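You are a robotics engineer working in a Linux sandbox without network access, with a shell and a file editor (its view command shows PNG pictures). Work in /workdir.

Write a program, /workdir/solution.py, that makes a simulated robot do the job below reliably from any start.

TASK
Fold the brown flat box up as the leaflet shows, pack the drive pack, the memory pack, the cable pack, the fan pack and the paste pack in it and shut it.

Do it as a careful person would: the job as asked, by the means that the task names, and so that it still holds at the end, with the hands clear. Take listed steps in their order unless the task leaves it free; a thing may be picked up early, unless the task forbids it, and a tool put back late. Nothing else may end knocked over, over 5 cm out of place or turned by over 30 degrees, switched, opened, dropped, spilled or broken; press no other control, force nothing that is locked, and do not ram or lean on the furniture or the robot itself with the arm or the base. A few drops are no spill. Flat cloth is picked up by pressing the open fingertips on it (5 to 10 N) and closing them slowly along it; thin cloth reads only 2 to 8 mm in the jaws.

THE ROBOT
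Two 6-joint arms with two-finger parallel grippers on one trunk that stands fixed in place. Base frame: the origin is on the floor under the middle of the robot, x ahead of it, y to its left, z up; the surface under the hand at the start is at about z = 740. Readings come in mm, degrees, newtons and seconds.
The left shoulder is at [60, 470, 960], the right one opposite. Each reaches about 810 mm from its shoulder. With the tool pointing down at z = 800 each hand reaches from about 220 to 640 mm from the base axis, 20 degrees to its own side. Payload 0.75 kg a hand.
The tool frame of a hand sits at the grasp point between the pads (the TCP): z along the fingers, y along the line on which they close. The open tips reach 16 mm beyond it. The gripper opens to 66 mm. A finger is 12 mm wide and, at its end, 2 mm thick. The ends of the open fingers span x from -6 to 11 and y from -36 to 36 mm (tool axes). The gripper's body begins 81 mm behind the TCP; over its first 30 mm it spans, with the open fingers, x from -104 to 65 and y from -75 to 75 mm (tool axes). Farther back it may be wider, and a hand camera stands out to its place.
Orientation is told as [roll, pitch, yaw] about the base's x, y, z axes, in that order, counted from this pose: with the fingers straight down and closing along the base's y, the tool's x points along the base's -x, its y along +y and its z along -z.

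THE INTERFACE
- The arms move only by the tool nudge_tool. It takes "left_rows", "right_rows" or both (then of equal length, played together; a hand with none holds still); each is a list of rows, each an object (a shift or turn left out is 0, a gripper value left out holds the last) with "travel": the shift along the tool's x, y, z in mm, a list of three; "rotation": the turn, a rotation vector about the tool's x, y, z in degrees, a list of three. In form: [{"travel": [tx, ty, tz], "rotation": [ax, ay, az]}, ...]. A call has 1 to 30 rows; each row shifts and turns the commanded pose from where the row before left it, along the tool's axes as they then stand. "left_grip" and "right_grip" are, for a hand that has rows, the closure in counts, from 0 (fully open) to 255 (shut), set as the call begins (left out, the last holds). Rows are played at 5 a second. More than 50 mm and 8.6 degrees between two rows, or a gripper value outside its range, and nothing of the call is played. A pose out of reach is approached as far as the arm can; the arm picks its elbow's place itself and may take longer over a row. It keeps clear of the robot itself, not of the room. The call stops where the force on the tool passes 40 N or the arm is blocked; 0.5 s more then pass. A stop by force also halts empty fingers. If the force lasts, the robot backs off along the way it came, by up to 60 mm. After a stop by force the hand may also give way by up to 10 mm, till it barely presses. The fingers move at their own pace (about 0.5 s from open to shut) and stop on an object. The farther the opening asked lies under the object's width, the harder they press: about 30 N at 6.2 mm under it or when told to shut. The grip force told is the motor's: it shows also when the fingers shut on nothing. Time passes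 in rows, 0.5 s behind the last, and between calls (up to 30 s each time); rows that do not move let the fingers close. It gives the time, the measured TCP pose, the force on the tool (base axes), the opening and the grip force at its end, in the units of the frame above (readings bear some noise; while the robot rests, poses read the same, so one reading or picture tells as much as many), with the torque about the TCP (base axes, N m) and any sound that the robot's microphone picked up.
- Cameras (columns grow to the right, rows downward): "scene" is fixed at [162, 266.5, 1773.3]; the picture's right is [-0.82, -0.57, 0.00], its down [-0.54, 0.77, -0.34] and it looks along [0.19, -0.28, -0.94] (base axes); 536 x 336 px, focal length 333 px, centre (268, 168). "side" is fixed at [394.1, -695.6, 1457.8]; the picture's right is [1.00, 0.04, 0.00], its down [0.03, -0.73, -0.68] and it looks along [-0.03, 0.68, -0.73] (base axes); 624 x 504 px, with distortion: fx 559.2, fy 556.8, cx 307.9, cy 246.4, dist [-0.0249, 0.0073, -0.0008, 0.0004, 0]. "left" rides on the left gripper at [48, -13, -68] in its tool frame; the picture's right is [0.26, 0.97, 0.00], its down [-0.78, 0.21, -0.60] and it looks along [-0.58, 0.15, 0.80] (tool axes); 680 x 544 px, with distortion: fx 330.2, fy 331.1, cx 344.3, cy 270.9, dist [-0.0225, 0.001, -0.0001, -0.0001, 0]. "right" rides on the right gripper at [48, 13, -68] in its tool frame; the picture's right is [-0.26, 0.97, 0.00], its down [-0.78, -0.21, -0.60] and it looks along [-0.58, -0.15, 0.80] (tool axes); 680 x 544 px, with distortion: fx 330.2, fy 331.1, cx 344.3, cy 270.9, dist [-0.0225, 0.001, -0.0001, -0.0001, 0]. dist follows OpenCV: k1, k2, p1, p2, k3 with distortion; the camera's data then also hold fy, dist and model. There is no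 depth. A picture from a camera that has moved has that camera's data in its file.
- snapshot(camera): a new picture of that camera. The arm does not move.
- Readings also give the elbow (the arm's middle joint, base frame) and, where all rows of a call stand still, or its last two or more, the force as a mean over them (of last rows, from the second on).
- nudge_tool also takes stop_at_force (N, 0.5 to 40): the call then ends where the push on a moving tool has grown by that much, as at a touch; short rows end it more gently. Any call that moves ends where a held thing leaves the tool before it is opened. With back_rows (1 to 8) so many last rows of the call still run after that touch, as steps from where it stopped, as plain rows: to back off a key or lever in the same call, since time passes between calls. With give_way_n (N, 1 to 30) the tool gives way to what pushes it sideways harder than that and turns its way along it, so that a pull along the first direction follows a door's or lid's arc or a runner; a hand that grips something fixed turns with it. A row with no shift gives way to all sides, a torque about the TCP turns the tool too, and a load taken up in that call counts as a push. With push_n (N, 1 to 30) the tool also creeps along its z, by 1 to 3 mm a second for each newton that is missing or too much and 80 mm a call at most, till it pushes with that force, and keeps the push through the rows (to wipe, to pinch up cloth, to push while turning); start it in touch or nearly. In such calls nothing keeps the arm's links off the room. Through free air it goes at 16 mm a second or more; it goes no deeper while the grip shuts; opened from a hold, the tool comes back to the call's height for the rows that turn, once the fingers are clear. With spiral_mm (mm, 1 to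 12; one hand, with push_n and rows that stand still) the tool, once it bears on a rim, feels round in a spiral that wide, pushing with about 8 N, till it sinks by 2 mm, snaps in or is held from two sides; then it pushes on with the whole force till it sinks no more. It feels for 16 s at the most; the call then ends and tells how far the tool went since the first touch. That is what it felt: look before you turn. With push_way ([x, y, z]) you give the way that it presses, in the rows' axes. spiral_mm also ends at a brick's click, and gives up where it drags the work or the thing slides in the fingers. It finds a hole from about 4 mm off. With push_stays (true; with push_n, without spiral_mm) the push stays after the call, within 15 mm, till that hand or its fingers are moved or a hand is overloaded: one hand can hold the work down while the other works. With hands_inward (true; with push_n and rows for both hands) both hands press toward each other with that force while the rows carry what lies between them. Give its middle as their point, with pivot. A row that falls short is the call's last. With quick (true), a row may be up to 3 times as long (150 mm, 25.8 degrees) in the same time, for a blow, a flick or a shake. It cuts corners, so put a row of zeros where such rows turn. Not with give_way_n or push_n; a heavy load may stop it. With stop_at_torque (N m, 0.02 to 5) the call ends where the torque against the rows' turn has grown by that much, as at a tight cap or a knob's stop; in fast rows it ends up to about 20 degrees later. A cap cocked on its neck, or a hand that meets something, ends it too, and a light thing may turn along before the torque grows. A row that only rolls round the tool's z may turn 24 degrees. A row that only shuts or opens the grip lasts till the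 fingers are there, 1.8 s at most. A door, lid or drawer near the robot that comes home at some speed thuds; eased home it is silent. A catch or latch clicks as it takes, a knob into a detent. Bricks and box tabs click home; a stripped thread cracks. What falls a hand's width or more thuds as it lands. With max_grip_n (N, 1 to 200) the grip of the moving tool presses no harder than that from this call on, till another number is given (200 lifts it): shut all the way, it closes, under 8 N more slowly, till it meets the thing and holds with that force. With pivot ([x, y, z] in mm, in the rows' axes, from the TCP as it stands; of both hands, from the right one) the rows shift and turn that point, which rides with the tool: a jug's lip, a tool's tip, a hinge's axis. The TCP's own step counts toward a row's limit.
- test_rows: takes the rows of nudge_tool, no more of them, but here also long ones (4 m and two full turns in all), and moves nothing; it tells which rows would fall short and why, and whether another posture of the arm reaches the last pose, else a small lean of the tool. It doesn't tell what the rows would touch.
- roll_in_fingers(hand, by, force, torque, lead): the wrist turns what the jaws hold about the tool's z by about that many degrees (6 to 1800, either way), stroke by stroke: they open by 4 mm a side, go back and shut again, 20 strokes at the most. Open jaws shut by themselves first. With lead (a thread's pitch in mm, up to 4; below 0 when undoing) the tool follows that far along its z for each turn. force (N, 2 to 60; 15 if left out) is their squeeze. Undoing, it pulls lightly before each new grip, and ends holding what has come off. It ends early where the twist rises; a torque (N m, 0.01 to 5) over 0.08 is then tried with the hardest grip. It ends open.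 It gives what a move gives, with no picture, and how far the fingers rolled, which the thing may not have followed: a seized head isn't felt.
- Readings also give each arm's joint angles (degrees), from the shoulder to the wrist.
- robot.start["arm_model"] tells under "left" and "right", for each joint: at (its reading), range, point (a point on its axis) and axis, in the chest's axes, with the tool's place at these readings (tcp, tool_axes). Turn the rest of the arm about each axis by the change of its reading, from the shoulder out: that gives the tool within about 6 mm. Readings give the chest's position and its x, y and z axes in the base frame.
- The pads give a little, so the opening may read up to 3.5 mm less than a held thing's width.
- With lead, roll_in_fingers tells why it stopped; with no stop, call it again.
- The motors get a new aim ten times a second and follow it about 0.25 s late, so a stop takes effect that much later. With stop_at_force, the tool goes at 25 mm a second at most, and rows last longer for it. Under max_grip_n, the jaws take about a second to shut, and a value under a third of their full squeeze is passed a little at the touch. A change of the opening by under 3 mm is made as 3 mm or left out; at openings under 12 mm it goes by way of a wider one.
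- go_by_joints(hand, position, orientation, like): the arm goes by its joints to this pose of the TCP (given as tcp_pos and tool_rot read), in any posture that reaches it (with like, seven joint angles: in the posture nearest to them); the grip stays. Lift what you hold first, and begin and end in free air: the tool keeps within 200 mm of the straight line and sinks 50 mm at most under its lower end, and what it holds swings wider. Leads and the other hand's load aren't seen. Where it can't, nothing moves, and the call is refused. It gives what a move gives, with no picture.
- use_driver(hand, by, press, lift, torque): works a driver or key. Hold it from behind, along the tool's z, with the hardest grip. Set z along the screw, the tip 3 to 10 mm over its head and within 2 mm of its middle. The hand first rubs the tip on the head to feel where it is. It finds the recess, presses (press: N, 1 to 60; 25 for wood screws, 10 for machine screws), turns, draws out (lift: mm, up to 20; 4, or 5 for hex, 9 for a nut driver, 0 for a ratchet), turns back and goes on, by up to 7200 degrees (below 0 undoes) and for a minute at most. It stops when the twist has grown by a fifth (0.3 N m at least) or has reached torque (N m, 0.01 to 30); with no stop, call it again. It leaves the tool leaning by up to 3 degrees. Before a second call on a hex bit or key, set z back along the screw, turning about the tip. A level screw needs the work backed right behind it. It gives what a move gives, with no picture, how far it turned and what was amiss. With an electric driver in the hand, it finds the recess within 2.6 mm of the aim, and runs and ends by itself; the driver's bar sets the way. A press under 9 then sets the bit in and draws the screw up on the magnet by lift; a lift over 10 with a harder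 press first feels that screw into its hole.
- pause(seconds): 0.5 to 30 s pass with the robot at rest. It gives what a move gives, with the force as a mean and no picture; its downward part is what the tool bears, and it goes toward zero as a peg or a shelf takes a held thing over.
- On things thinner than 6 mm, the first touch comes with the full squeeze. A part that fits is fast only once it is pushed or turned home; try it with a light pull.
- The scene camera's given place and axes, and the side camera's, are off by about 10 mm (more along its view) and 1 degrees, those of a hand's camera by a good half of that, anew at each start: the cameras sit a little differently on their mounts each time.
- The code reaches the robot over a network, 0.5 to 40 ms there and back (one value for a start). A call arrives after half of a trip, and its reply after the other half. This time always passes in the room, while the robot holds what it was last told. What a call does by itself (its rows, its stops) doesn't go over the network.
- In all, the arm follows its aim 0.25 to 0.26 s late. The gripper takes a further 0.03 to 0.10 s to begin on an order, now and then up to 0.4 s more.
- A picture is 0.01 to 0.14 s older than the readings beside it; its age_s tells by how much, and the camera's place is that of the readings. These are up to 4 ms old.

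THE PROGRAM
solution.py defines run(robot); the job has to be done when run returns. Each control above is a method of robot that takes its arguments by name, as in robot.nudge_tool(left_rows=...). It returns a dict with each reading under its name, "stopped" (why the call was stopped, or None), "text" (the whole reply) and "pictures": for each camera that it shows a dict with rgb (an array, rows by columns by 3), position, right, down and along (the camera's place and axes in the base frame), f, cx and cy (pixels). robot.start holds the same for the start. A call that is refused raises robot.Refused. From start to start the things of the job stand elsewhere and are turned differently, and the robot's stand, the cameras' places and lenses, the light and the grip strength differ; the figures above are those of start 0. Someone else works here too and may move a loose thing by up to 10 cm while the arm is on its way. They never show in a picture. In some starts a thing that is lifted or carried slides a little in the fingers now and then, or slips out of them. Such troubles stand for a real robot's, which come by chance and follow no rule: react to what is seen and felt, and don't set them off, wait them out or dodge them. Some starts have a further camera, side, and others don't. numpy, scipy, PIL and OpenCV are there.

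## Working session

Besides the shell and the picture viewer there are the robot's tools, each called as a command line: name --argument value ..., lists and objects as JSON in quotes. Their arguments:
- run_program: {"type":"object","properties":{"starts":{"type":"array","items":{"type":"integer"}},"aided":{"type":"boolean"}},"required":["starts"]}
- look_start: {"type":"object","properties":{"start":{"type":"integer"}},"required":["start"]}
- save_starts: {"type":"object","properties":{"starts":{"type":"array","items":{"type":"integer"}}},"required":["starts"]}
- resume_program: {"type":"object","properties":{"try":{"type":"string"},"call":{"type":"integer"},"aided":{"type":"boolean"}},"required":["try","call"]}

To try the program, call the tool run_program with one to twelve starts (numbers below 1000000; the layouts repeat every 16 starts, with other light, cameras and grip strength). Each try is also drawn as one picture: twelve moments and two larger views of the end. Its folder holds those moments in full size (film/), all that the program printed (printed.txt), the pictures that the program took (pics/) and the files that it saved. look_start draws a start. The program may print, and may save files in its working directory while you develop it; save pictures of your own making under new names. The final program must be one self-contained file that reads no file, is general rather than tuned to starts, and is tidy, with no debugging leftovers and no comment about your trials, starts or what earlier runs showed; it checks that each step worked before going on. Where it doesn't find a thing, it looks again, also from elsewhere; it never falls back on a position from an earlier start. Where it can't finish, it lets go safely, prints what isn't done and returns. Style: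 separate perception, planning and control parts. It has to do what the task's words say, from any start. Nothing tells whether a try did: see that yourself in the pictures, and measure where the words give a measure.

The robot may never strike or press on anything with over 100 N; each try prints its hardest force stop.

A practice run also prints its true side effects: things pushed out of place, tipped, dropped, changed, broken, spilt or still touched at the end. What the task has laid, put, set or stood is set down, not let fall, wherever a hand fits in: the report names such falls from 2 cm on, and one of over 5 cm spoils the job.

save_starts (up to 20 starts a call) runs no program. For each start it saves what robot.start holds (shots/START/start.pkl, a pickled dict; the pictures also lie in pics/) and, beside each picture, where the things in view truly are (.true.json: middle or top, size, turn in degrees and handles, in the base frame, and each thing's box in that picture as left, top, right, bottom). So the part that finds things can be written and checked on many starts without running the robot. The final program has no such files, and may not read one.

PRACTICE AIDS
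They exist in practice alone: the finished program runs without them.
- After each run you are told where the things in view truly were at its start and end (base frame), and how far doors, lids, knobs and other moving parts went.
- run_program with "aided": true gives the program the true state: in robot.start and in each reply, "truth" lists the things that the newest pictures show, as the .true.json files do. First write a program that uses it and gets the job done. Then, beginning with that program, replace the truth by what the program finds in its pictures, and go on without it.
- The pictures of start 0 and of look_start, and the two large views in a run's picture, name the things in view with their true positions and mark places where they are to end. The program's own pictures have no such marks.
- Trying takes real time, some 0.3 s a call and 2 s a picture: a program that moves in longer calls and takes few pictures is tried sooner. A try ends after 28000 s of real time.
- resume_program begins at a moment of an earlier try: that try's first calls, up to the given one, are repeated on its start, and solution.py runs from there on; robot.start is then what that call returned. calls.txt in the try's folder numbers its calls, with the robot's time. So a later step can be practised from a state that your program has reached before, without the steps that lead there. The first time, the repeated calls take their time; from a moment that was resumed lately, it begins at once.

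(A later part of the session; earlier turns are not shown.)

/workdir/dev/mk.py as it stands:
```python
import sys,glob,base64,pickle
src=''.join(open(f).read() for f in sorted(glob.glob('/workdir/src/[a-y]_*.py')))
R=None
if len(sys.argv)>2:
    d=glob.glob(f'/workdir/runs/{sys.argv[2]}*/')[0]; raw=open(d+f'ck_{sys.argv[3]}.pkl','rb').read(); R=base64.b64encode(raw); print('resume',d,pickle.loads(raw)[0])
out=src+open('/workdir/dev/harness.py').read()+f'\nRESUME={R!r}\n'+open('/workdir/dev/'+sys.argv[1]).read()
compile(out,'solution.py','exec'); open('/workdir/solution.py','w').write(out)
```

```bash
cd /workdir && cat src/f_fold.py; cat dev/y1.py dev/go.sh
```

```text
    # ---- working with one hand while the other holds the box down

    def pinch(self, hand, thick=False):
        """Shut the fingers, and make sure that they have card between them."""
        width = self.arms.grip(hand, 0, rows=2)
        if not (5.5 < width < 11.5 if thick else 0.8 < width < 5.0):
            raise Failed(f"the {hand} hand's fingers closed to {width} mm")

    def take_hold(self, hold, press=HOLDING):
        """From above its place, press a hand on the box, or take a wall between its fingers and press that down."""
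        arms, hand = self.arms, hold.hand
        spot = self.scene.frame @ inverse(hold.frame) @ hold.poses[0]
        arms[hand].contact = TIP
        if hold.wall is None:
            arms.move({hand: moved(spot, Z * 6)}, free=True)
            arms.settle(hand, within=2.0)
            arms.press(hand, spot, press)
        else:
            arms.move({hand: [moved(spot, Z * 50), spot]}, 15.0, free=True)
            arms.settle(hand, within=2.0)
            self.pinch(hand, hold.wall == "front")
            if press:
                arms.move({hand: spot}, 4.0, {hand: -Z * press})

    def take_up(self, plan, press=HOLDING):
        """Bring both hands over their places, look, and take hold of the box."""
        scene, hold = self.scene, plan.hold
        log(plan.hand, 'room', plan.room, 'pen', plan.penalty, 'hold', hold.wall, hold.room, hold.penalty)  # DEV
        hold.frame = scene.frame
        self.arms.travel({plan.hand: plan.poses[0], hold.hand: hold.poses[1]},
                         openings={plan.hand: getattr(plan, "start_opening", plan.opening), hold.hand: hold.opening})
        self.look_at_box(*HANDS)
        self.take_hold(hold, press)
        self.look_at_box(plan.hand)

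    def work(self, plan, steps, step=6.0, **options):
        """Lead the working hand through these (pose, force)."""
        poses, forces = zip(*steps)
        self.arms.move({plan.hand: list(poses)}, step, {plan.hand: forces}, **options)

    def lift_off(self, hand, opening=None):
        self.arms.move({hand: moved(self.arms[hand].goal, Z * 1)}, forces={hand: NO_FORCE})
        if opening is not None:
            self.arms.grip(hand, opening)
        self.arms.move({hand: moved(self.arms[hand].goal, Z * 72)})

    def let_go(self, plan, last):
        """Lift the working hand to this pose, and the holding hand off the box."""
        self.work(plan, [(last, NO_FORCE)], 20.0)
        self.lift_off(plan.hold.hand, plan.hold.wall and PINCH)

    def carry_box(self, place):
        """Draw the box over the table to this place, by a standing wall."""
        scene, arms = self.scene, self.arms
        plan = required(plan_carry(scene, place))
        hand, plan.hold.frame = plan.hand, scene.frame
        log('carry', hand, plan.hold.wall, scene.place, '->', np.array(place), plan.room, plan.penalty)  # DEV
        arms.travel({hand: plan.hold.poses[1], other_hand(hand): parked(other_hand(hand))}, openings={hand: PINCH})
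        self.look_at_box(hand)
        self.take_hold(plan.hold, 0)
        start = arms[hand].goal
        way = [move @ start for move in box_way(scene.place, place)]
        arms.move({hand: [moved(pose, Z * 4) for pose in way] + way[-1:]}, 12.0, free=True)
        arms.settle(hand, within=3.0)
        frame = arms[hand].pose @ inverse(start) @ scene.frame
        self.lift_off(hand, PINCH)
        scene.expect_place(place_of(frame))

    def slide_box(self, place):
        """Draw the box over the table to this place, with the fingertips pressed on its flat ends."""
        scene, arms = self.scene, self.arms
        plan = required(plan_slide(scene, place))
        ways = {part.hand: part.poses for part in (plan, plan.hold)}
        log('slide', scene.place, '->', np.array(place), plan.worth)  # DEV
        arms.travel({hand: poses[0] for hand, poses in ways.items()}, openings=dict.fromkeys(HANDS, 0))
        self.look_at_box()
        for hand in HANDS:
            arms[hand].contact = TIP
        arms.move({hand: moved(poses[1], Z * 6) for hand, poses in ways.items()}, free=True)
        for hand, poses in ways.items():
            arms.press(hand, poses[1], DRAWING)
        shifts = {hand: (poses[-2] - poses[1])[:3, 3] for hand, poses in ways.items()}
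        drags = {hand: DRAWING * (0.6 * shift / max(np.linalg.norm(shift), 25.0) - Z) for hand, shift in shifts.items()}
        arms.move({hand: poses[2:-1] for hand, poses in ways.items()}, 8.0, drags)
        T('slid'); S('left'); S('right')  # DEV
        for hand in HANDS:
            arms[hand].goal = moved(arms[hand].goal, (arms[hand].pose - arms[hand].goal)[:3, 3] * [1, 1, 0])
        arms.move({hand: moved(arms[hand].goal, Z * 1) for hand in HANDS}, forces=dict.fromkeys(HANDS, NO_FORCE))
        arms.move({hand: moved(arms[hand].goal, Z * 72) for hand in HANDS})
        scene.expect_place(place)

    # ---- folding

    def tip(self, plan, name):
        """Give the two flat sides their first bend."""
        scene, arms = self.scene, self.arms
        self.take_up(plan, PINNING)
        hand, scoop, length = plan.hand, plan.scoop, LENGTH[kind(name)]
        pivot, reach = Space(scene).hinge(name) @ turn(Z, 180), plan.span + length
        arms[hand].contact = scoop.contact()
        arms.move({hand: scoop.at(pivot, reach + 8, 0, 8)}, free=True)
        arms.settle(hand, within=1.5)
        self.work(plan, [(scoop.at(pivot, reach + 7, 0), -Z * 4)], 4.0)
        self.work(plan, [(scoop.at(pivot, reach - 1, 0), hinge_force(pivot, 0, push) - Z * 4) for push in (2, EDGE_PUSH)], 2.0)
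        N('pushed', plan, pivot)  # DEV
        for angles in ((8, 16, 24, 32, 39, 46), (39, 32, 24, 16)):
            self.work(plan, [(scoop.at(pivot, reach - 1, angle), hinge_force(pivot, angle, EDGE_PUSH, 1.5))
                             for angle in angles], 12.0)
            N('tipped', plan, pivot)  # DEV
        self.work(plan, [(scoop.at(pivot, reach + beyond, angle, above, 9), NO_FORCE)
                         for beyond, angle, above in ((-1, 15, 0), (14, 12, 0), (12, 0, 2))], 12.0)
        N('out', plan, pivot)  # DEV
        self.work(plan, [(scoop.at(pivot, reach, angle, 0, tilt) @ rigid(Z * depth), hinge_force(pivot, -tilt, push))
                         for angle, tilt, depth, push in REGRIP], 10.0)
        arms.wait(2.0)
        N('again', plan, pivot)  # DEV
        self.pinch_fold(plan, scoop.at(pivot, reach - 25, TIPPED - 4, 0, 30, 0), pivot @ rigid(X * plan.span), length)
        scene.expect_angle(name, 23, 8)
        scene.expect_angle(twin(name), 48, 8)

    def pinch_fold(self, plan, pinch, hinge, length):
        """Shut the fingers on a raised panel, take the other hand away, and stand the panel upright on its crease."""
        arms, hand = self.arms, plan.hand
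        arms[hand].contact = TIP
        self.work(plan, [(pinch, NO_FORCE)], 9.0, openings={hand: 0})
        N('pinched', plan, hinge)  # DEV
        self.pinch(hand)
        self.lift_off(plan.hold.hand, plan.hold.wall and PINCH)
        self.work(plan, [(plan.scoop.at(hinge, length - 25, 90, above, tilt, 0), -Z * press)
                         for above, tilt, press in ((14, 12, 0), (0, 0, 5))], 10.0)
        arms.wait(1.5)
        N('down', plan, hinge)  # DEV
        self.work(plan, [(plan.scoop.at(hinge, length - 22, 72, 0, 12, 0), NO_FORCE)], 8.0)
        arms.grip(hand, PINCH)
        arms.move({hand: moved(backed(arms[hand].goal, 35), Z * 40)})

    def fold_lid_panel(self, plan, name):
        """Tip the tray by its front wall, pinch a wing or the flap in the air, set it down and fold it over."""
        scene, arms = self.scene, self.arms
        self.take_up(plan, 0)
        hand, holder, first = plan.hand, plan.hold.hand, TIPPING[kind(name)][1]
        space = Space(scene, angles={"back": 0, "lid": 0})
        grasp = inverse(space.frame) @ arms[holder].goal
        arms[hand].contact = TIP
        arms.move({holder: [tipped(space, name, share) @ grasp for share in (0.25, 0.5, 0.75, 1.0)]}, 15.0, free=True)
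        pinch = pinching_panel(space, name, plan.scoop, first, 1.0)
        N('tipped', plan, space.hinge(name))  # DEV
        arms.move({hand: pinch}, 15.0, free=True)
        N('round', plan, space.hinge(name))  # DEV
        self.pinch(hand)
        shares = (0.75, 0.5, 0.25, 0.0)
        arms.move({holder: [tipped(space, name, share) @ grasp for share in shares],
                   hand: [pinching_panel(space, name, plan.scoop, 90 + share * (first - 90), share) for share in shares]}, 15.0)
        N('down', plan, space.hinge(name))  # DEV
        self.work(plan, [(pinching_panel(space, name, plan.scoop, PINCH_FOLD), -Z * 4)], 8.0)
        arms.wait(SETTING / 2)
        N('over', plan, space.hinge(name))  # DEV
        self.work(plan, [(pinching_panel(space, name, plan.scoop, 88), NO_FORCE)], 10.0)
        arms.grip(hand, 34)
        self.let_go(plan, backed(arms[hand].goal, 60))
        scene.expect_angle(name, 58, 8)

    def sweep(self, plan, name):
        """Fold a panel over whose edge is off the table."""
        scene, arms = self.scene, self.arms
        self.take_up(plan)
        hinge, length = Space(scene).hinge(name), LENGTH[kind(name)]
        scoop, end = plan.scoop, OVERFOLD[kind(name)]
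        arms[plan.hand].contact = scoop.contact()
        start = max(scene.angles[name] - 25, 0)
        arms.move({plan.hand: [scoop.at(hinge, length + 10, start, 40), scoop.at(hinge, length + 10, start, 4)]}, free=True)
        self.work(plan, [(scoop.at(hinge, length + 2, start), -Z * 2)]
                  + [(scoop.at(hinge, length - inset, angle), hinge_force(hinge, angle, push, 2 + angle / 32))
                     for inset, angle, push in ((6, 25, 3), (12, 55, 0), (12, 85, 0), (12, 112, 0), (12, 132, 0))
                     if angle > start])
        for newtons in (8, 13, 18, 23):
            self.work(plan, [(scoop.at(hinge, length - 12, end), hinge_force(hinge, end + 10, 0, newtons))] * 2)
            N('over %d' % newtons, plan, hinge)  # DEV
            x, _, z = apply(inverse(hinge) @ arms[plan.hand].pose, scoop.contact())
            if math.degrees(math.atan2(z - 4.5 * abs(sin(scoop.lean)), x)) > end - 4:
                break
        arms.wait(SETTING)
        self.work(plan, [(scoop.at(hinge, length + beyond, angle), NO_FORCE)
                         for beyond, angle in ((-12, 132), (-12, 100), (-4, 50))], 10.0)
        self.let_go(plan, scoop.at(hinge, length - 4, 50, 50))
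        scene.expect_angle(name, 0.65 * (end - 16), 6)
        for ear in family(name)[1:]:
            scene.expect_angle(ear, -18, 12)

    def fold_ear(self, plan, name):
        scene = self.scene
        self.take_up(plan, 8.0)
        space = Space(scene, angles={PANELS[name][0]: 88})
        hinge = hinge_frame(space.panels[PANELS[name][0]], name)
        self.arms[plan.hand].contact = TIP
        start = against_ear(space, name, plan.first, plan.axes, 8)
        self.arms.move({plan.hand: [moved(start, Z * 65), start]}, free=True)
        self.work(plan, [(against_ear(space, name, angle, plan.axes), hinge_force(hinge, angle, 0, angle / 90))
                         for angle in np.linspace(plan.first, OVERFOLD[kind(name)], 8)], 8.0)
        self.arms.wait(SETTING)
        N('ear', plan, hinge)  # DEV
        self.work(plan, [(against_ear(space, name, angle, plan.axes), NO_FORCE) for angle in (125, 100, 76)], 12.0)
        self.let_go(plan, moved(against_ear(space, name, 76, plan.axes), Z * 65))
        scene.expect_angle(name, 90, 6)

    def fold_front(self, plan):
        """Raise the front panels, roll them over the ears and lock them."""
        scene, arms = self.scene, self.arms
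        self.take_up(plan, 0)
        hand, holder, scoop = plan.hand, plan.hold.hand, plan.scoop
        held, arms.heard = arms[holder].pose, ""
        if scene.angles["ridge"] + scene.angles["inner"] > 50:
            self.raise_curled_front(plan)
            roll = ROLL[2:]
        else:
            self.raise_flat_front(plan)
            roll = ROLL
        for radius, angle, tilt, opening, push in roll:
            arms[hand].contact = scoop.contact(opening)
            hinge = moved(hinge_frame(scene.frame, "front"), (arms[holder].pose - held)[:3, 3] * [1, 1, 0])
            self.work(plan, [(scoop.at(hinge @ RIDGE, radius, angle, 0, tilt, opening),
                              hinge_force(hinge, min(angle + 10, 180), 0, push))], 5.0, openings={hand: opening})
            N('roll', plan, hinge_frame(scene.frame, "front") @ RIDGE)  # DEV
        arms[hand].contact = TIP
        self.lock_front(plan, hinge)

    def raise_flat_front(self, plan):
        """Lift the box, get the shut fingers under the front panels, and stand them up."""
        arms, hand, holder, scoop = self.arms, plan.hand, plan.hold.hand, plan.scoop
        hinge, down = hinge_frame(self.scene.frame, "front"), arms[holder].goal
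        arms[hand].contact = scoop.contact(0)
        arms.move({holder: moved(down, Z * LIFT), hand: scoop.at(hinge, 135, 0, 8, 40, 0)}, 15.0, openings={hand: 0})
        N('lifted', plan, hinge)  # DEV
        arms.move({hand: scoop.at(hinge, 94, 0, 8, 40, 0)}, 10.0)
        N('under', plan, hinge)  # DEV
        arms.move({holder: down, hand: scoop.at(hinge, *FRONT_SWEEP[0], 0, 40, 0)}, 5.0,
                  {hand: hinge_force(hinge, 60, 0, 3)})
        arms.move({holder: down}, forces={holder: -Z * 15})
        N('down', plan, hinge)  # DEV
        self.work(plan, [(scoop.at(hinge, radius, angle, 0, 40, 0), hinge_force(hinge, angle, 0, 3))
                         for radius, angle in FRONT_SWEEP[1:]], 8.0)
        N('up', plan, hinge)  # DEV

    def raise_curled_front(self, plan):
        """Stand up a wall that was rolled before with the outer finger, while the inner one passes over it."""
        arms, hinge = self.arms, hinge_frame(self.scene.frame, "front")
        arms.move({plan.hold.hand: arms[plan.hold.hand].goal}, forces={plan.hold.hand: -Z * 15})
        arms[plan.hand].contact = TIP
        self.work(plan, [(plan.scoop.at(hinge @ rigid(X * outward), 74, 90, 0, 40, WIDEST), hinge_force(hinge, 90, 0, push))
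                         for outward, push in ((35, 0), (-10, 2), (-44, 6))], 10.0, openings={plan.hand: WIDEST})
        N('curled up', plan, hinge)  # DEV

    def lock_front(self, plan, hinge):
        """Squeeze the rolled wall together, rocking the hand to lift the tabs over the floor, and push them home."""
        scene, arms, hand = self.scene, self.arms, plan.hand

        def astride(inward, height, tilt=0.0):
            return plan.scoop.at(hinge @ rigid(X * -inward), height, 90, 0, tilt, 0)

        self.work(plan, [(astride(9, 10, -5), -Z * 6)], 4.0, openings={hand: 30})
        N('low', plan, hinge)  # DEV
        for tilt in [-10] + [-7] * 6:
            self.work(plan, [(astride(6, 14, tilt), NO_FORCE)], 4.0, openings={hand: min(arms.opening(hand) + 7, 30)})
            self.work(plan, [(astride(5, 14, tilt), NO_FORCE)] * 3, openings={hand: 0})
            N('shut', plan, hinge)  # DEV
            self.work(plan, [(astride(4, 14, 5), NO_FORCE)] * 3, 5.0)
            N('rocked', plan, hinge)  # DEV
            if arms.opening(hand) < 10.2:
                break
        self.work(plan, [(astride(4, 14), -Z * 5)], max_grip_n=16)
        for newtons in (18, 26):
            arms.bear_down(hand, newtons)
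            N('dragged', plan, hinge)  # DEV
        top = moved(arms[hand].pose, Z * (TABLE + 55 - apply(arms[hand].pose, TIP)[2]))
        self.work(plan, [(arms[hand].pose, NO_FORCE)], openings={hand: min(arms.opening(hand) + 22, WIDEST)})
        self.work(plan, [(moved(top, Z * 14), NO_FORCE)], 20.0, max_grip_n=200)
        N('over', plan, hinge)  # DEV
        arms.grip(hand, 0)
        self.work(plan, [(top, -Z * 12)] + [(top, -Z * 24)] * 4, 8.0)
        N('pressed', plan, hinge)  # DEV
        self.let_go(plan, moved(top, Z * 30))
        for name, angle in LOCKED.items():
            scene.expect_angle(name, angle, 1.5)

    # ---- the lid

    def push_lid(self, plan, frame, way, newtons, step):
        poses = [on_lid(frame, plan.axes, *station) for station in way]
        self.work(plan, [(pose, newtons * inward) for pose, inward in poses], step)

    def raise_lid(self, plan):
        """Tip the tray, get under the lid's end, and fold the back wall up with it."""
        scene, arms = self.scene, self.arms
        self.take_up(plan, 0)
        hand, holder = plan.hand, plan.hold.hand
        frame, down = scene.frame, arms[holder].goal
        arms[hand].contact = TIP
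        arms.move({holder: tipped(Space(scene), "flap") @ inverse(frame) @ down, hand: under_lid(frame, plan.axes, 50)}, 12.0)
        T('tipped')  # DEV
        arms.move({hand: under_lid(frame, plan.axes, -24)}, 12.0)
        T('under')  # DEV
        arms.move({holder: down, hand: on_lid(frame, plan.axes, *RAISING[0])[0]}, 8.0)
        arms.move({holder: down}, forces={holder: -Z * 12})
        self.push_lid(plan, frame, RAISING[1:], 3, 15.0)
        arms.wait(SETTING / 2)
        T('raised')  # DEV
        self.push_lid(plan, frame, RAISING[-2:0:-1], 0, 15.0)
        self.let_go(plan, behind_lid(frame, plan.axes))
        scene.expect_angle("back", 42, 8)
        scene.expect_angle("lid", 4, 6)

    def shut_lid(self, plan):
        """Push the lid over till it stands ajar, the other hand holding the front wall as long as it can; then tuck."""
        scene, arms = self.scene, self.arms
        self.take_up(plan, 12)
        hand, holder, frame = plan.hand, plan.hold.hand, scene.frame
        arms[hand].contact = TIP
        self.push_lid(plan, frame, CLOSING[:1], 0, 15.0)
        self.push_lid(plan, frame, CLOSING[1:], 3, 10.0)
        T('close'); S(hand); S(holder)  # DEV
        shift = apply(arms[holder].pose, TIP) - apply(arms[holder].goal, TIP)
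        frame = moved(frame, frame[:3, 1] * np.dot(shift, frame[:3, 1]))
        pinch = moved(arms[holder].goal, shift)
        arms.move({holder: pinch}, forces={holder: NO_FORCE})
        arms.move({holder: from_under_lid(frame, pinch)}, 15.0, openings={holder: 20})
        T('left')  # DEV
        self.push_lid(plan, frame, [AJAR], 4, 8.0)
        T('ajar'); S(hand)  # DEV
        self.tuck_flap(plan, frame)
        for name, angle in SHUT.items():
            scene.expect_angle(name, angle, 3)

    def tuck_flap(self, plan, frame):
        """One hand straddles the lid's front corner and bends the flap in, while the other backs the box."""
        arms, hand, tuck = self.arms, plan.hand, plan.tuck
        tucker, stop = arms[tuck.hand], tuck.stop.poses[-1]
        backward = frame[:3, 1]

        def astride(lid, point, back=0.0, down=0.0):
            return astride_lid(frame, tuck.scoop, lid, np.asarray(point, float)), backward * back - Z * down

        first = astride(66, on_flap(66, 45))[0]
        tucker.contact = tuck.scoop.contact(STRADDLE)
        arms.move({tuck.hand: [*joint_path(tuck.hand, tucker.goal, moved(first, Z * 45), 4), moved(first, Z * 8)]},
                  free=True, openings={tuck.hand: STRADDLE})
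        arms.settle(tuck.hand, within=1.5)
        self.work(tuck, [astride(66, on_flap(66, 45), 0, 1)], 4.0)
        T('astride'); S(tuck.hand, tucker.contact)  # DEV
        behind = moved(stop, backward * 12)
        arms.move({hand: [backed(arms[hand].goal, 30), moved(behind, Z * 70), moved(behind, Z * 7)]},
                  forces={hand: NO_FORCE}, free=True)
        arms.move({hand: moved(stop, Z * 7)}, 6.0, free=True)
        arms.settle(hand, within=1.5)
        arms.press(hand, stop, 14)
        T('stop'); S(hand)  # DEV
        frame = moved(frame, backward * (np.dot(apply(arms[hand].pose, TIP) - apply(stop, TIP), backward) - 4))
        self.work(tuck, [astride(66, on_flap(66, flap), back, 2) for flap, back in ((70, 0), (85, 1.5))], 4.0)
        extra = 0.0
        for lid, flap in TUCKING:
            pose, force = astride(lid, on_flap(lid, flap), 1.5, 3)
            self.work(tuck, [(moved(pose, backward * extra), force)], 4.0)
            short = np.dot(apply(pose, tucker.contact) - apply(tucker.pose, tucker.contact), backward)
            extra = np.clip(extra + 0.7 * short, -4, 14)
            T('tuck %.0f' % extra)  # DEV
        self.work(tuck, [astride(lid, (0, -WALL_V, 65), 0, down) for lid, down in ((83, 3), (91, 6), (91, 15), (91, 15))], 4.0)
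        T('tucked')  # DEV
        self.lift_off(tuck.hand)
        arms.move({hand: moved(stop, Z * 1)}, forces={hand: NO_FORCE})
        arms.move({hand: [moved(behind, Z * 8), moved(behind, Z * 90)]})
_at=Job.attempt
Job.attempt=lambda s,title,most: _at(s,title,min(most,4))
def main(j):
    try: j.work_through(); log('DONE',SPY.clock,SPY.n,SPY.pics)
    except GivenUp as e: log('GIVEN UP',e)
#!/bin/bash
# go.sh start xN.py [run ck]: build, dry-run; a failed dry run leaves a solution.py that stops at once
cd /workdir/dev; s=$1; shift; python3 mk.py "$@" || { echo "(" > ../solution.py; exit; }
o=$(python3 dry.py $((s%16)) 2>&1); if echo "$o" | grep -q -E 'Error|Traceback|File "'; then echo "$o" | tail -12 | cut -c1-200; echo "(" > ../solution.py; else echo "$o" | grep -E 'DRY|noplan|FAIL' | sort | uniq -c | head -5; echo built; fi
```

```bash
cd /workdir && cut -c1-220 dev/harness.py; cat dev/lg.sh dev/mk.py | cut -c1-220; cat /tmp/a.py | cut -c1-220
```

```text
import pickle,base64,builtins,copy,traceback
np.set_printoptions(precision=1,suppress=True,linewidth=200)
_LOG=open('log.txt','w')
def log(*a): builtins.print(*[round(float(x),1) if isinstance(x,(float,np.floating)) else x for x in a],file=_LOG,flush=True)
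_SH={'brown flat box ':'','left ':'-','right ':'+','front ':'f','back ':'b','lid wing':'wing','lid flap':'flap',' ':''}
def _short(n):
    for a,c in _SH.items(): n=n.replace(a,c)
    return n
class Spy:
    def __init__(s,r,n=0): s.r=r; s.start=r.start; s.Refused=r.Refused; s.n=n; s.truth=r.start.get('truth'); s.clock=0; s.pics=0; s.seen=[]; s.raw=[]
    def __getattr__(s,k):
        def f(**kw):
            o=getattr(s.r,k)(**kw); s.n+=1; s.truth=o.get('truth',s.truth); s.clock=o.get('clock',s.clock)
            if k!='snapshot':
                ex=[l[:230] for l in o['text'].split('\n') if not l.startswith(('clock','left_','right_','chest','left joints','right joints','stops so far'))]
                if ex: log('  !!',s.n,ex)
            else:
                s.pics+=1; c=kw['camera']; d=dict(o['pictures'][c]); d['rgb']=cv2.imencode('.png',np.asarray(d['rgb'],np.uint8))[1]; s.seen=s.seen[-5:]+[o.get('truth')]; s.raw=s.raw[-5:]+[(c,d)]
            return o
        return f
SPY=None;JOB=None
def T(tag='',only=None):
    if not SPY.truth: log(f'[{SPY.n}]',tag); return {}
    D={t['name']:t for t in SPY.truth}; x=D.get('brown flat box')
    log(f'[{SPY.n}]',tag,(*map(round,x['centre']),round(x['yaw']),x['tilt']) if x else None,' '.join(f"{_short(n)}={t['now']:.0f}" for n,t in sorted(D.items()) if 'now' in t and abs(t['now'])>.5))
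    return D
def S(h,at=TIP):
    a=JOB.arms[h]; F=JOB.scene.frame; r=JOB.arms.reply
    log('     ',h[0],'tip',apply(inverse(F)@a.pose,at),'err',F[:3,:3].T@(apply(a.pose,at)-apply(a.goal,at)),'rot',F[:3,:3].T@rotation_vector(a.pose[:3,:3]@a.goal[:3,:3].T),'F',np.round(F[:3,:3].T@r[h+'_force']).astype(in
def TF():
    x={t['name']:t for t in SPY.truth or []}.get('brown flat box'); return JOB.scene.frame if x is None else box_frame(*x['centre'][:2],x['yaw'])
def N(tag,plan,hinge):
    h=plan.hand; A=JOB.arms; H=TF()@inverse(JOB.scene.frame)@hinge; t=apply(inverse(H)@A[h].pose,A[h].contact); f=H[:3,:3].T@A.reply[h+'_force']
    T('%s tip(r%.0f,%.0f° y%.0f) F%.0f,%.0f w%.0f/%.0f |'%(tag,np.hypot(t[0],t[2]),math.degrees(math.atan2(t[2],t[0])),t[1],f[0],f[2],A.opening(h),A.reply[h+'_gripper_force']))
def B(tag=''):
    s=JOB.scene; log('      est',tag,s.place,' '.join(f'{n}={a:.0f}' for n,a in s.angles.items() if abs(a)>1))
def CK(name):
    JOB.arms.robot=None; pickle.dump((SPY.n,_state(JOB)),open(f'ck_{name}.pkl','wb')); JOB.arms.robot=SPY; log('CK',name,SPY.n)
def _state(j):
    return dict(job={k:v for k,v in vars(j).items() if k not in('scene','arms','first_picture')},scene=vars(j.scene),arms={k:v for k,v in vars(j.arms).items() if k not in('scene','robot','arm')},arm={h:{k:v for k,v in va
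def begin(robot):
    global SPY,JOB
    if RESUME is None:
        SPY=Spy(robot); JOB=Job(SPY); return JOB
    n,st=pickle.loads(base64.b64decode(RESUME)); SPY=Spy(robot,n); j=JOB=Job.__new__(Job); vars(j).update(st['job'])
    j.scene=Scene.__new__(Scene); vars(j.scene).update(st['scene']); j.arms=Arms.__new__(Arms); vars(j.arms).update(st['arms'],scene=j.scene,robot=SPY,arm={})
    for h in HANDS: a=j.arms.arm[h]=Arm(h,j.scene); vars(a).update(st['arm'][h])
    return j
def run(robot):
    j=begin(robot)
    try: main(j)
    except Exception: log(traceback.format_exc()[-900:])
def verbose(j):
    mv=j.arms.move
    def m(paths,*a,**k):
        r=mv(paths,*a,**k); A=j.arms; F=TF(); R=F[:3,:3].T; o=[]
        if k.get('free'): return r
        for h in paths:
            a=A[h]; p=apply(a.pose,a.contact)
            o.append('%s tip%s err%s want%s F%s'%(h[0],*[str(np.round(x).astype(int).tolist()).replace(' ','') for x in(apply(inverse(F),p),R@(p-apply(a.goal,a.contact)),R@a.force,-R@A.reply[h+'_force'])]))
        T(' '.join(o)); return r
    j.arms.move=m
_TN={'left side':'side-','right side':'side+','left front ear':'front ear-','right front ear':'front ear+','left back ear':'back ear-','right back ear':'back ear+','front wall':'front','wall top':'ridge','inner wall':'in
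def true_angles():
    return {_TN[t['name'][15:]]:t['now'] for t in SPY.truth or [] if 'now' in t and t['name'][15:] in _TN}
def sync():
    for n,a in true_angles().items(): JOB.scene.expect_angle(n,a,2)
def todo(j,planner,do,*a):
    p=planner(j.scene,*a)
    if p is None: log('noplan',planner.__name__,a); return
    log('>>',planner.__name__,*a); do(p,*a); j.look_at_box(p.hand,'scene'); B('after'); T('done'); sync()
TRUE={}
def _merge():
    for t in SPY.truth or []: TRUE[t['name']]=t
def PT(name,hand=None):
    t={x['name']:x for x in SPY.truth or []}.get(name+' pack')
    if t is None: return ''
    if hand: return 'inhand %s tilt %s'%(np.round(apply(inverse(JOB.arms[hand].pose),t['centre'])),t['tilt'])
    return 'true %s %s tilt %s'%(t['centre'],t['yaw'],t['tilt'])
def _true_state(seen):
    D={}
    for tr in seen:
        for t in tr or []: D[t['name']]=t
    b=D.get('brown flat box'); A={_TN[n[15:]]:t['now'] for n,t in D.items() if 'now' in t and n[15:] in _TN}
    return (None if b is None else np.array([*b['centre'][:2],b['yaw']])),A,D
def _dump(j,tag,pictures,doubtful,scene,**more):
    pl,A,D=_true_state(SPY.seen[-len(pictures):])
    pics=[(c,dict(d,in_hand=p.in_hand,arms=p.arms)) for (c,d),p in zip(SPY.raw[-len(pictures):],pictures)]
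    pickle.dump(dict(tag=tag,scene={**vars(scene),'bare':None},doubtful=doubtful,place=pl,angles=A,things=D,locked=j.locked,pics=pics,**more),open('d_%04d_%s.pkl'%(SPY.n,tag.split()[0]),'wb'))
    return pl,A
def _err(s,pl): return s.place if pl is None else np.r_[s.place[:2]-pl[:2],wrap(s.place[2]-pl[2])]
def _q(s,pictures):
    m=s.edge_marks(pictures); return 'mf %.3f m %.2f/%d'%(s.misfit(pictures),m.mean() if len(m) else 0,len(m))
def NOTE(j,tag,pictures,trial):
    pl,A=_dump(j,tag,pictures,(),j.scene)
    log(f'[{SPY.n}]   {tag} est-true' if fits_pictures(trial,pictures) else f'[{SPY.n}] NOFIT',_err(trial,pl),_q(trial,pictures))
def SEE(j,picture,name,near,score,frame):
    _dump(j,'see',[picture],(),j.scene,name=name,near=near); log(f'[{SPY.n}] see',name,'%.2f'%score,place_of(frame),PT(name))
def SURVEY(j,pictures,doubtful,trial,fits):
    pl,A=_dump(j,'survey',pictures,doubtful,j.scene); E=trial.angles
    kin=[k for n in doubtful for k in family(n)]
    log(f'[{SPY.n}] t={SPY.clock:.0f} SURVEY'+('' if fits else ' NOFIT'),np.round(trial.place).astype(int),'e',_err(trial,pl) if pl is not None else '',_q(trial,pictures),' '.join(n.replace('front ear','fe').replace('bac
def ROUTE(space,starts,ends,openings,rooms):
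    log(f'[{SPY.n}]   ROUTE',list(ends),round(max(rooms)))
    if max(rooms)<0: pickle.dump((vars(space.scene),starts,ends,openings),open('r_%04d.pkl'%SPY.n,'wb'))
#!/bin/bash
# lg.sh [n] [pattern]: the log of the newest n runs, shortened
for d in $(ls -dt /workdir/runs/*/ | head -${1:-1} | sort); do echo "== $(basename $d)"; grep -E "${2:-.}" $d/log.txt | grep -v -E "${3:-est-true|^CK|holding}" | sed -E "s/; the commanded pose is now the measured one//; 
import sys,glob,base64,pickle
src=''.join(open(f).read() for f in sorted(glob.glob('/workdir/src/[a-y]_*.py')))
R=None
if len(sys.argv)>2:
    d=glob.glob(f'/workdir/runs/{sys.argv[2]}*/')[0]; raw=open(d+f'ck_{sys.argv[3]}.pkl','rb').read(); R=base64.b64encode(raw); print('resume',d,pickle.loads(raw)[0])
out=src+open('/workdir/dev/harness.py').read()+f'\nRESUME={R!r}\n'+open('/workdir/dev/'+sys.argv[1]).read()
compile(out,'solution.py','exec'); open('/workdir/solution.py','w').write(out)
exec(open('/workdir/dev/sv.py').read())
import re
L=[]
for d in sorted(glob.glob('/workdir/runs/062*')):
    for l in open(d+'/log.txt'):
        m=re.match(r'\[(\d+)\] see (\w+) (-?[\d.]+)',l)
        if m: L.append((float(m[3]),d+'/d_%04d_see.pkl'%int(m[1])))
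ims=[]
for sco,f in sorted(L)[:24:2]:
    D,s,(p,)=load(f); n=D['name']; ch=Chart(s,p,D['near']@rigid(Z*17),70,88,1.0)
    b=np.dstack([ch.like('table','card')*120,ch.like(n)*120,ch.shining(n,ch.like('table','card'))*255]).astype(np.uint8)
    a=cv2.resize((255*(np.clip(p.rgb[...,::-1],0,255)/255)**.7).astype(np.uint8),(220,176),interpolation=cv2.INTER_AREA)
    im=np.hstack([a,b]); cv2.putText(im,'%s %s %.2f'%(f[-17:-8],n,sco),(3,12),0,.4,(0,255,255)); ims.append(im)
sheet(ims,'/workdir/v/a.png',3)
```

```bash
cd /workdir && cut -c1-220 dev/sv.py dev/pl.py dev/dry.py; ls runs | tail -14
```

```text
exec(open('/workdir/dev/pl.py').read())
def load(f):
    D=pickle.load(open(f,'rb')); s=Scene.__new__(Scene); vars(s).update(D['scene'])
    pics=[Picture(c,{**d,'rgb':cv2.imdecode(d['rgb'],1)},d.get('in_hand',hand_solids(66) if c in HANDS else ()),d.get('arms',())) for c,d in D['pics']]
    return D,s,pics
def overlay(s,p,others=(),w=640,crop=False):
    im=(255*(np.clip(p.rgb[...,::-1],0,255)/255)**.7).astype(np.uint8).copy(); k=1; o=np.zeros(2)
    if p.name=='scene' or crop:
        px=p.project(s.camera(p),np.vstack(s.solids())); lo=np.clip(px.min(0)-15,0,p.size-20).astype(int); hi=np.clip(px.max(0)+15,lo+20,p.size).astype(int)
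        im=im[lo[1]:hi[1],lo[0]:hi[0]]; o=lo
    k=min(w/im.shape[1],w*.8/im.shape[0]); im=cv2.resize(im,None,fx=k,fy=k,interpolation=cv2.INTER_CUBIC)
    for t,col in [(s,(0,255,255))]+[(x,(255,0,255)) for x in others]:
        cam=t.camera(p)
        for n,pose in t.panels.items():
            pts=apply(pose,EDGES[n][0]+Z*1.5); ok=(pts-cam[:3,3])@cam[:3,2]>30
            for x in ((p.project(cam,pts[ok])-o+.5)*k-.5).astype(int): cv2.circle(im,tuple(map(int,x)),1 if w>500 else 0,col,-1)
    out=np.zeros((int(w*.8),w,3),np.uint8); out[:im.shape[0],:im.shape[1]]=im[:out.shape[0],:w]; return out
def sheet(ims,f,cols=3):
    ims=ims+[ims[0]*0]*(-len(ims)%cols); cv2.imwrite(f,np.vstack([np.hstack(ims[i:i+cols]) for i in range(0,len(ims),cols)]))
import sys,pickle,glob,os
os.chdir('/tmp'); exec(''.join(open(f).read() for f in sorted(glob.glob('/workdir/src/[a-y]_*.py'))))
np.set_printoptions(precision=0,suppress=True,linewidth=200)
st=pickle.load(open('/workdir/shots/5/start.pkl','rb')); sc=Scene(st)
import json,time
def truth(k):
    D={}
    for f in glob.glob(f'/workdir/shots/{k}/pics/*.true.json'):
        d=json.load(open(f)); d=d if isinstance(d,list) else [v for v in d.values() if isinstance(v,list)][0]
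        D.update({x['name']:x for x in d})
    return D
def why(space,hand,pose,opening=66):
    j=solve(hand,pose)
    if j is None: return 'far'
    own=balls(hand,pose,j,opening); m={'jnt%d'%np.minimum(j-JOINT_RANGE[0],JOINT_RANGE[1]-j).argmin():2*min((j-JOINT_RANGE[0]).min(),(JOINT_RANGE[1]-j).min()),'str':.8*(j[2]-STRETCHED),
      'tab':3*((own[FINGERS:,2]-own[FINGERS:,3]).min()-TABLE-4),'stand':(np.maximum(own[:,0]-PLATFORM_X,own[:,2]-PLATFORM_Z)-own[:,3]).min()-16}
    if space.things is not None: d=space.things.query(own[:,:3])[0]-own[:,3]; m['thing%d'%d.argmin()]=2*(d.min()-3)
    k=min(m,key=m.get); return '%s %.0f'%(k,m[k])
def show(p,space=None):
    if p is None: print(None); return
    space=space or Space(sc)
    for q in (p,getattr(p,'hold',None)):
        if q is not None: print(' ',q.hand,'room %.0f pen %.0f'%(q.room,q.penalty),vars(q.scoop) if hasattr(q,'scoop') else '','lean %.0f'%math.degrees(math.acos(-q.poses[0][2,2])),[why(space,q.hand,x,q.opening) for x in
def loadck(run,name):
    d=glob.glob(f'/workdir/runs/{run}*/')[0]; n,s=pickle.load(open(d+f'ck_{name}.pkl','rb')); vars(sc).update(s['scene']); return d
def pic(f):
    d=json.load(open(f[:-4]+'.json')); d['rgb']=cv2.imread(f)[...,::-1]; return Picture(os.path.basename(f)[:-4].split('_')[1],d)
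def rect(p,frame,u,v,z,k=6,grid=10):
    U,V=np.meshgrid(np.arange(*u,1/k),np.arange(v[1],v[0],-1/k)); px=p.project(sc.camera(p),apply(frame,np.stack([U,V,np.full(U.shape,z)],-1))).astype(np.float32)
    im=cv2.remap(p.rgb[...,::-1].copy(),px[...,0],px[...,1],cv2.INTER_CUBIC); im=(255*(np.clip(im,0,255)/255)**.6).astype(np.uint8)
    for a in range(int(np.ceil(u[0]/grid))*grid,int(u[1]),grid): x=int((a-u[0])*k); cv2.line(im,(x,0),(x,8),(0,255,255)); cv2.putText(im,str(a),(x-10,20),0,.35,(0,255,255))
    for a in range(int(np.ceil(v[0]/grid))*grid,int(v[1]),grid): y=int((v[1]-a)*k); cv2.line(im,(0,y),(8,y),(0,255,255)); cv2.putText(im,str(a),(10,y+4),0,.35,(0,255,255))
    return im
"""dry.py [start]: run solution.py against a perfect kinematic robot whose pictures show the program's own belief"""
import sys,os,pickle,numpy as np,cv2
D_='/tmp/dry%s'%(sys.argv[1] if len(sys.argv)>1 else ''); os.makedirs(D_,exist_ok=True); os.chdir(D_)
G={'__name__':'sol'}; exec(compile(open('/workdir/solution.py').read(),'solution.py','exec'),G)
from scipy.spatial.transform import Rotation as Rot
st=pickle.load(open(f'/workdir/shots/{sys.argv[1] if len(sys.argv)>1 else 5}/start.pkl','rb'))
import glob,json,inspect,time
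def shut_width(h):
    for f in inspect.stack(0):
        L=f.frame.f_locals
        if f.function=='pick_up': return G['PACKS'][L['name']][0]-1.5
        if f.function=='pinch': return 8.2 if L['thick'] else 1.8
    return 1.5
def truth0():
    D={}
    for f in glob.glob(f'/workdir/shots/{sys.argv[1] if len(sys.argv)>1 else 5}/pics/*.true.json'):
        d=json.load(open(f)); d=d if isinstance(d,list) else [v for v in d.values() if isinstance(v,list)][0]
        D.update({x['name']:x for x in d})
    return D
def find_packs(self,names,pictures):
    D=truth0()
    for n in names:
        t=D.get(n+' pack')
        if t: self.scene.loose[n]=G['box_frame'](*t['centre'][:2],t['yaw']+(90 if t['size'][0]>t['size'][1] else 0))
        else: G['log']('DRY: no pack',n); self.scene.packed[n]=np.eye(4)
G['Job'].find_packs=find_packs
G['Job'].see_pack=lambda self,hand,name,near,reach=0:near
G['bare_table']=lambda sc,p:np.array([(x,y) for x in range(260,700,6) for y in range(-480,520,6)],float)
G['Scene'].fit_=G['Scene'].fit
G['Scene'].fit=lambda s,p,*a:True if G['JOB'].scene.leaflet is not None else s.fit_(p)
G['make_out']=G['fits_pictures']=lambda *a:True
G['Scene'].misfit=lambda *a:0
G['_dump']=lambda *a,**k:(None,{})
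G['_q']=lambda *a:''
class Fake:
    class Refused(Exception): pass
    def __init__(s):
        s.start=st; s.P={h:G['read_pose'](st,h) for h in G['HANDS']}; s.w={h:66. for h in s.P}; s.t=0; s.sync=G['RESUME'] is not None
        s.M={h:G['inverse'](s.P[h])@G['Picture'](h,st['pictures'][h]).given for h in s.P}
    def fix(s):
        if s.sync:
            s.sync=False; A=pickle.loads(G['base64'].b64decode(G['RESUME']))[1]
            for h in s.P: s.P[h]=A['arm'][h]['aim'].copy(); s.w[h]=A['arms']['reply'][h+'_grip_width']
    def q(s,h):
        q=G['solve'](h,s.P[h]); return q+G['SAG']-G['STICTION']*G['JOB'].arms[h].way
    def truth(s):
        p=G['JOB'].scene.place; return [{'name':'brown flat box','centre':[p[0],p[1],741],'yaw':p[2],'tilt':0}]
    def reply(s):
        r={'clock':s.t,'text':'clock'+('\nclock heard: click, click' if any(f.function=='lock_front' for f in inspect.stack(0)) else ''),'stopped':None,'truth':s.truth()}
        for h in s.P:
            q=s.q(h); P=G['forward'](h,q)[0]
            r.update({h+'_tcp_pos':P[:3,3].tolist(),h+'_tool_rot':Rot.from_matrix(P[:3,:3]@G['TOOL_AT_ZERO']).as_euler('xyz',degrees=True).tolist(),h+'_force':[0,0,0],h+'_wrist_torque':[0,0,0],h+'_grip_width':s.w[h],h+'_
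        return r
    def nudge_tool(s,**k):
        s.fix()
        for h in s.P:
            for r in k.get(h+'_rows',[]):
                assert np.linalg.norm(r['travel'])<=50 and np.linalg.norm(r['rotation'])<=8.6
                s.P[h]=G['nudged'](s.P[h],np.r_[r['travel'],r['rotation']]); q=G['solve'](h,s.P[h])
                if q is None or (q<G['JOINT_RANGE'][0]-5).any() or (q>G['JOINT_RANGE'][1]+5).any(): G['log']('DRY: row out of range',h,q)
            if h+'_grip' in k:
                w=66*(1-k[h+'_grip']/255); s.w[h]=w if w>1 else shut_width(h)
        s.t+=.5+.2*max(len(k.get(h+'_rows',[])) for h in s.P); return s.reply()
    def go_by_joints(s,hand,position,orientation,like=None):
        s.fix(); s.P[hand]=G['read_pose']({hand+'_tcp_pos':position,hand+'_tool_rot':orientation},hand); s.t+=2; return s.reply()
    def pause(s,seconds): s.fix(); s.t+=seconds; return s.reply()
    def snapshot(s,camera):
        s.fix(); d=dict(st['pictures'][camera]); sc=G['JOB'].scene
        if camera in s.P:
            C=G['forward'](camera,s.q(camera))[0]@s.M[camera]; d.update(position=C[:3,3],right=C[:3,0],down=C[:3,1],along=C[:3,2])
        if (camera in s.P or 'scene' in sc.tones) and 'left' not in sc.tones:
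            p=G['Picture'](camera,d); m=G['draw_solids'](p,sc.camera(p),sc.solids()); t,c=sc.tones.get(camera,(-.12,.15))
            col=lambda f:np.array([100+155*f,100,100-155*f]); d['rgb']=np.where(m[...,None]>0,col(c),col(t)).astype(np.uint8)
        return {'pictures':{camera:d},'text':'','truth':s.truth()}
G['run'](Fake()); G['_LOG'].close(); L=open('log.txt').read().split('\n')
print('\n'.join(l for l in L if len(sys.argv)>2 or not l.startswith(('     ','[','cal ')) or 'File' in l))
060_start24
060_start25
062_start26
062_start27
062_start28
062_start29
062_start30
062_start31
062_start32
062_start34
062_start35
062_start39
062_start40
062_start41
```

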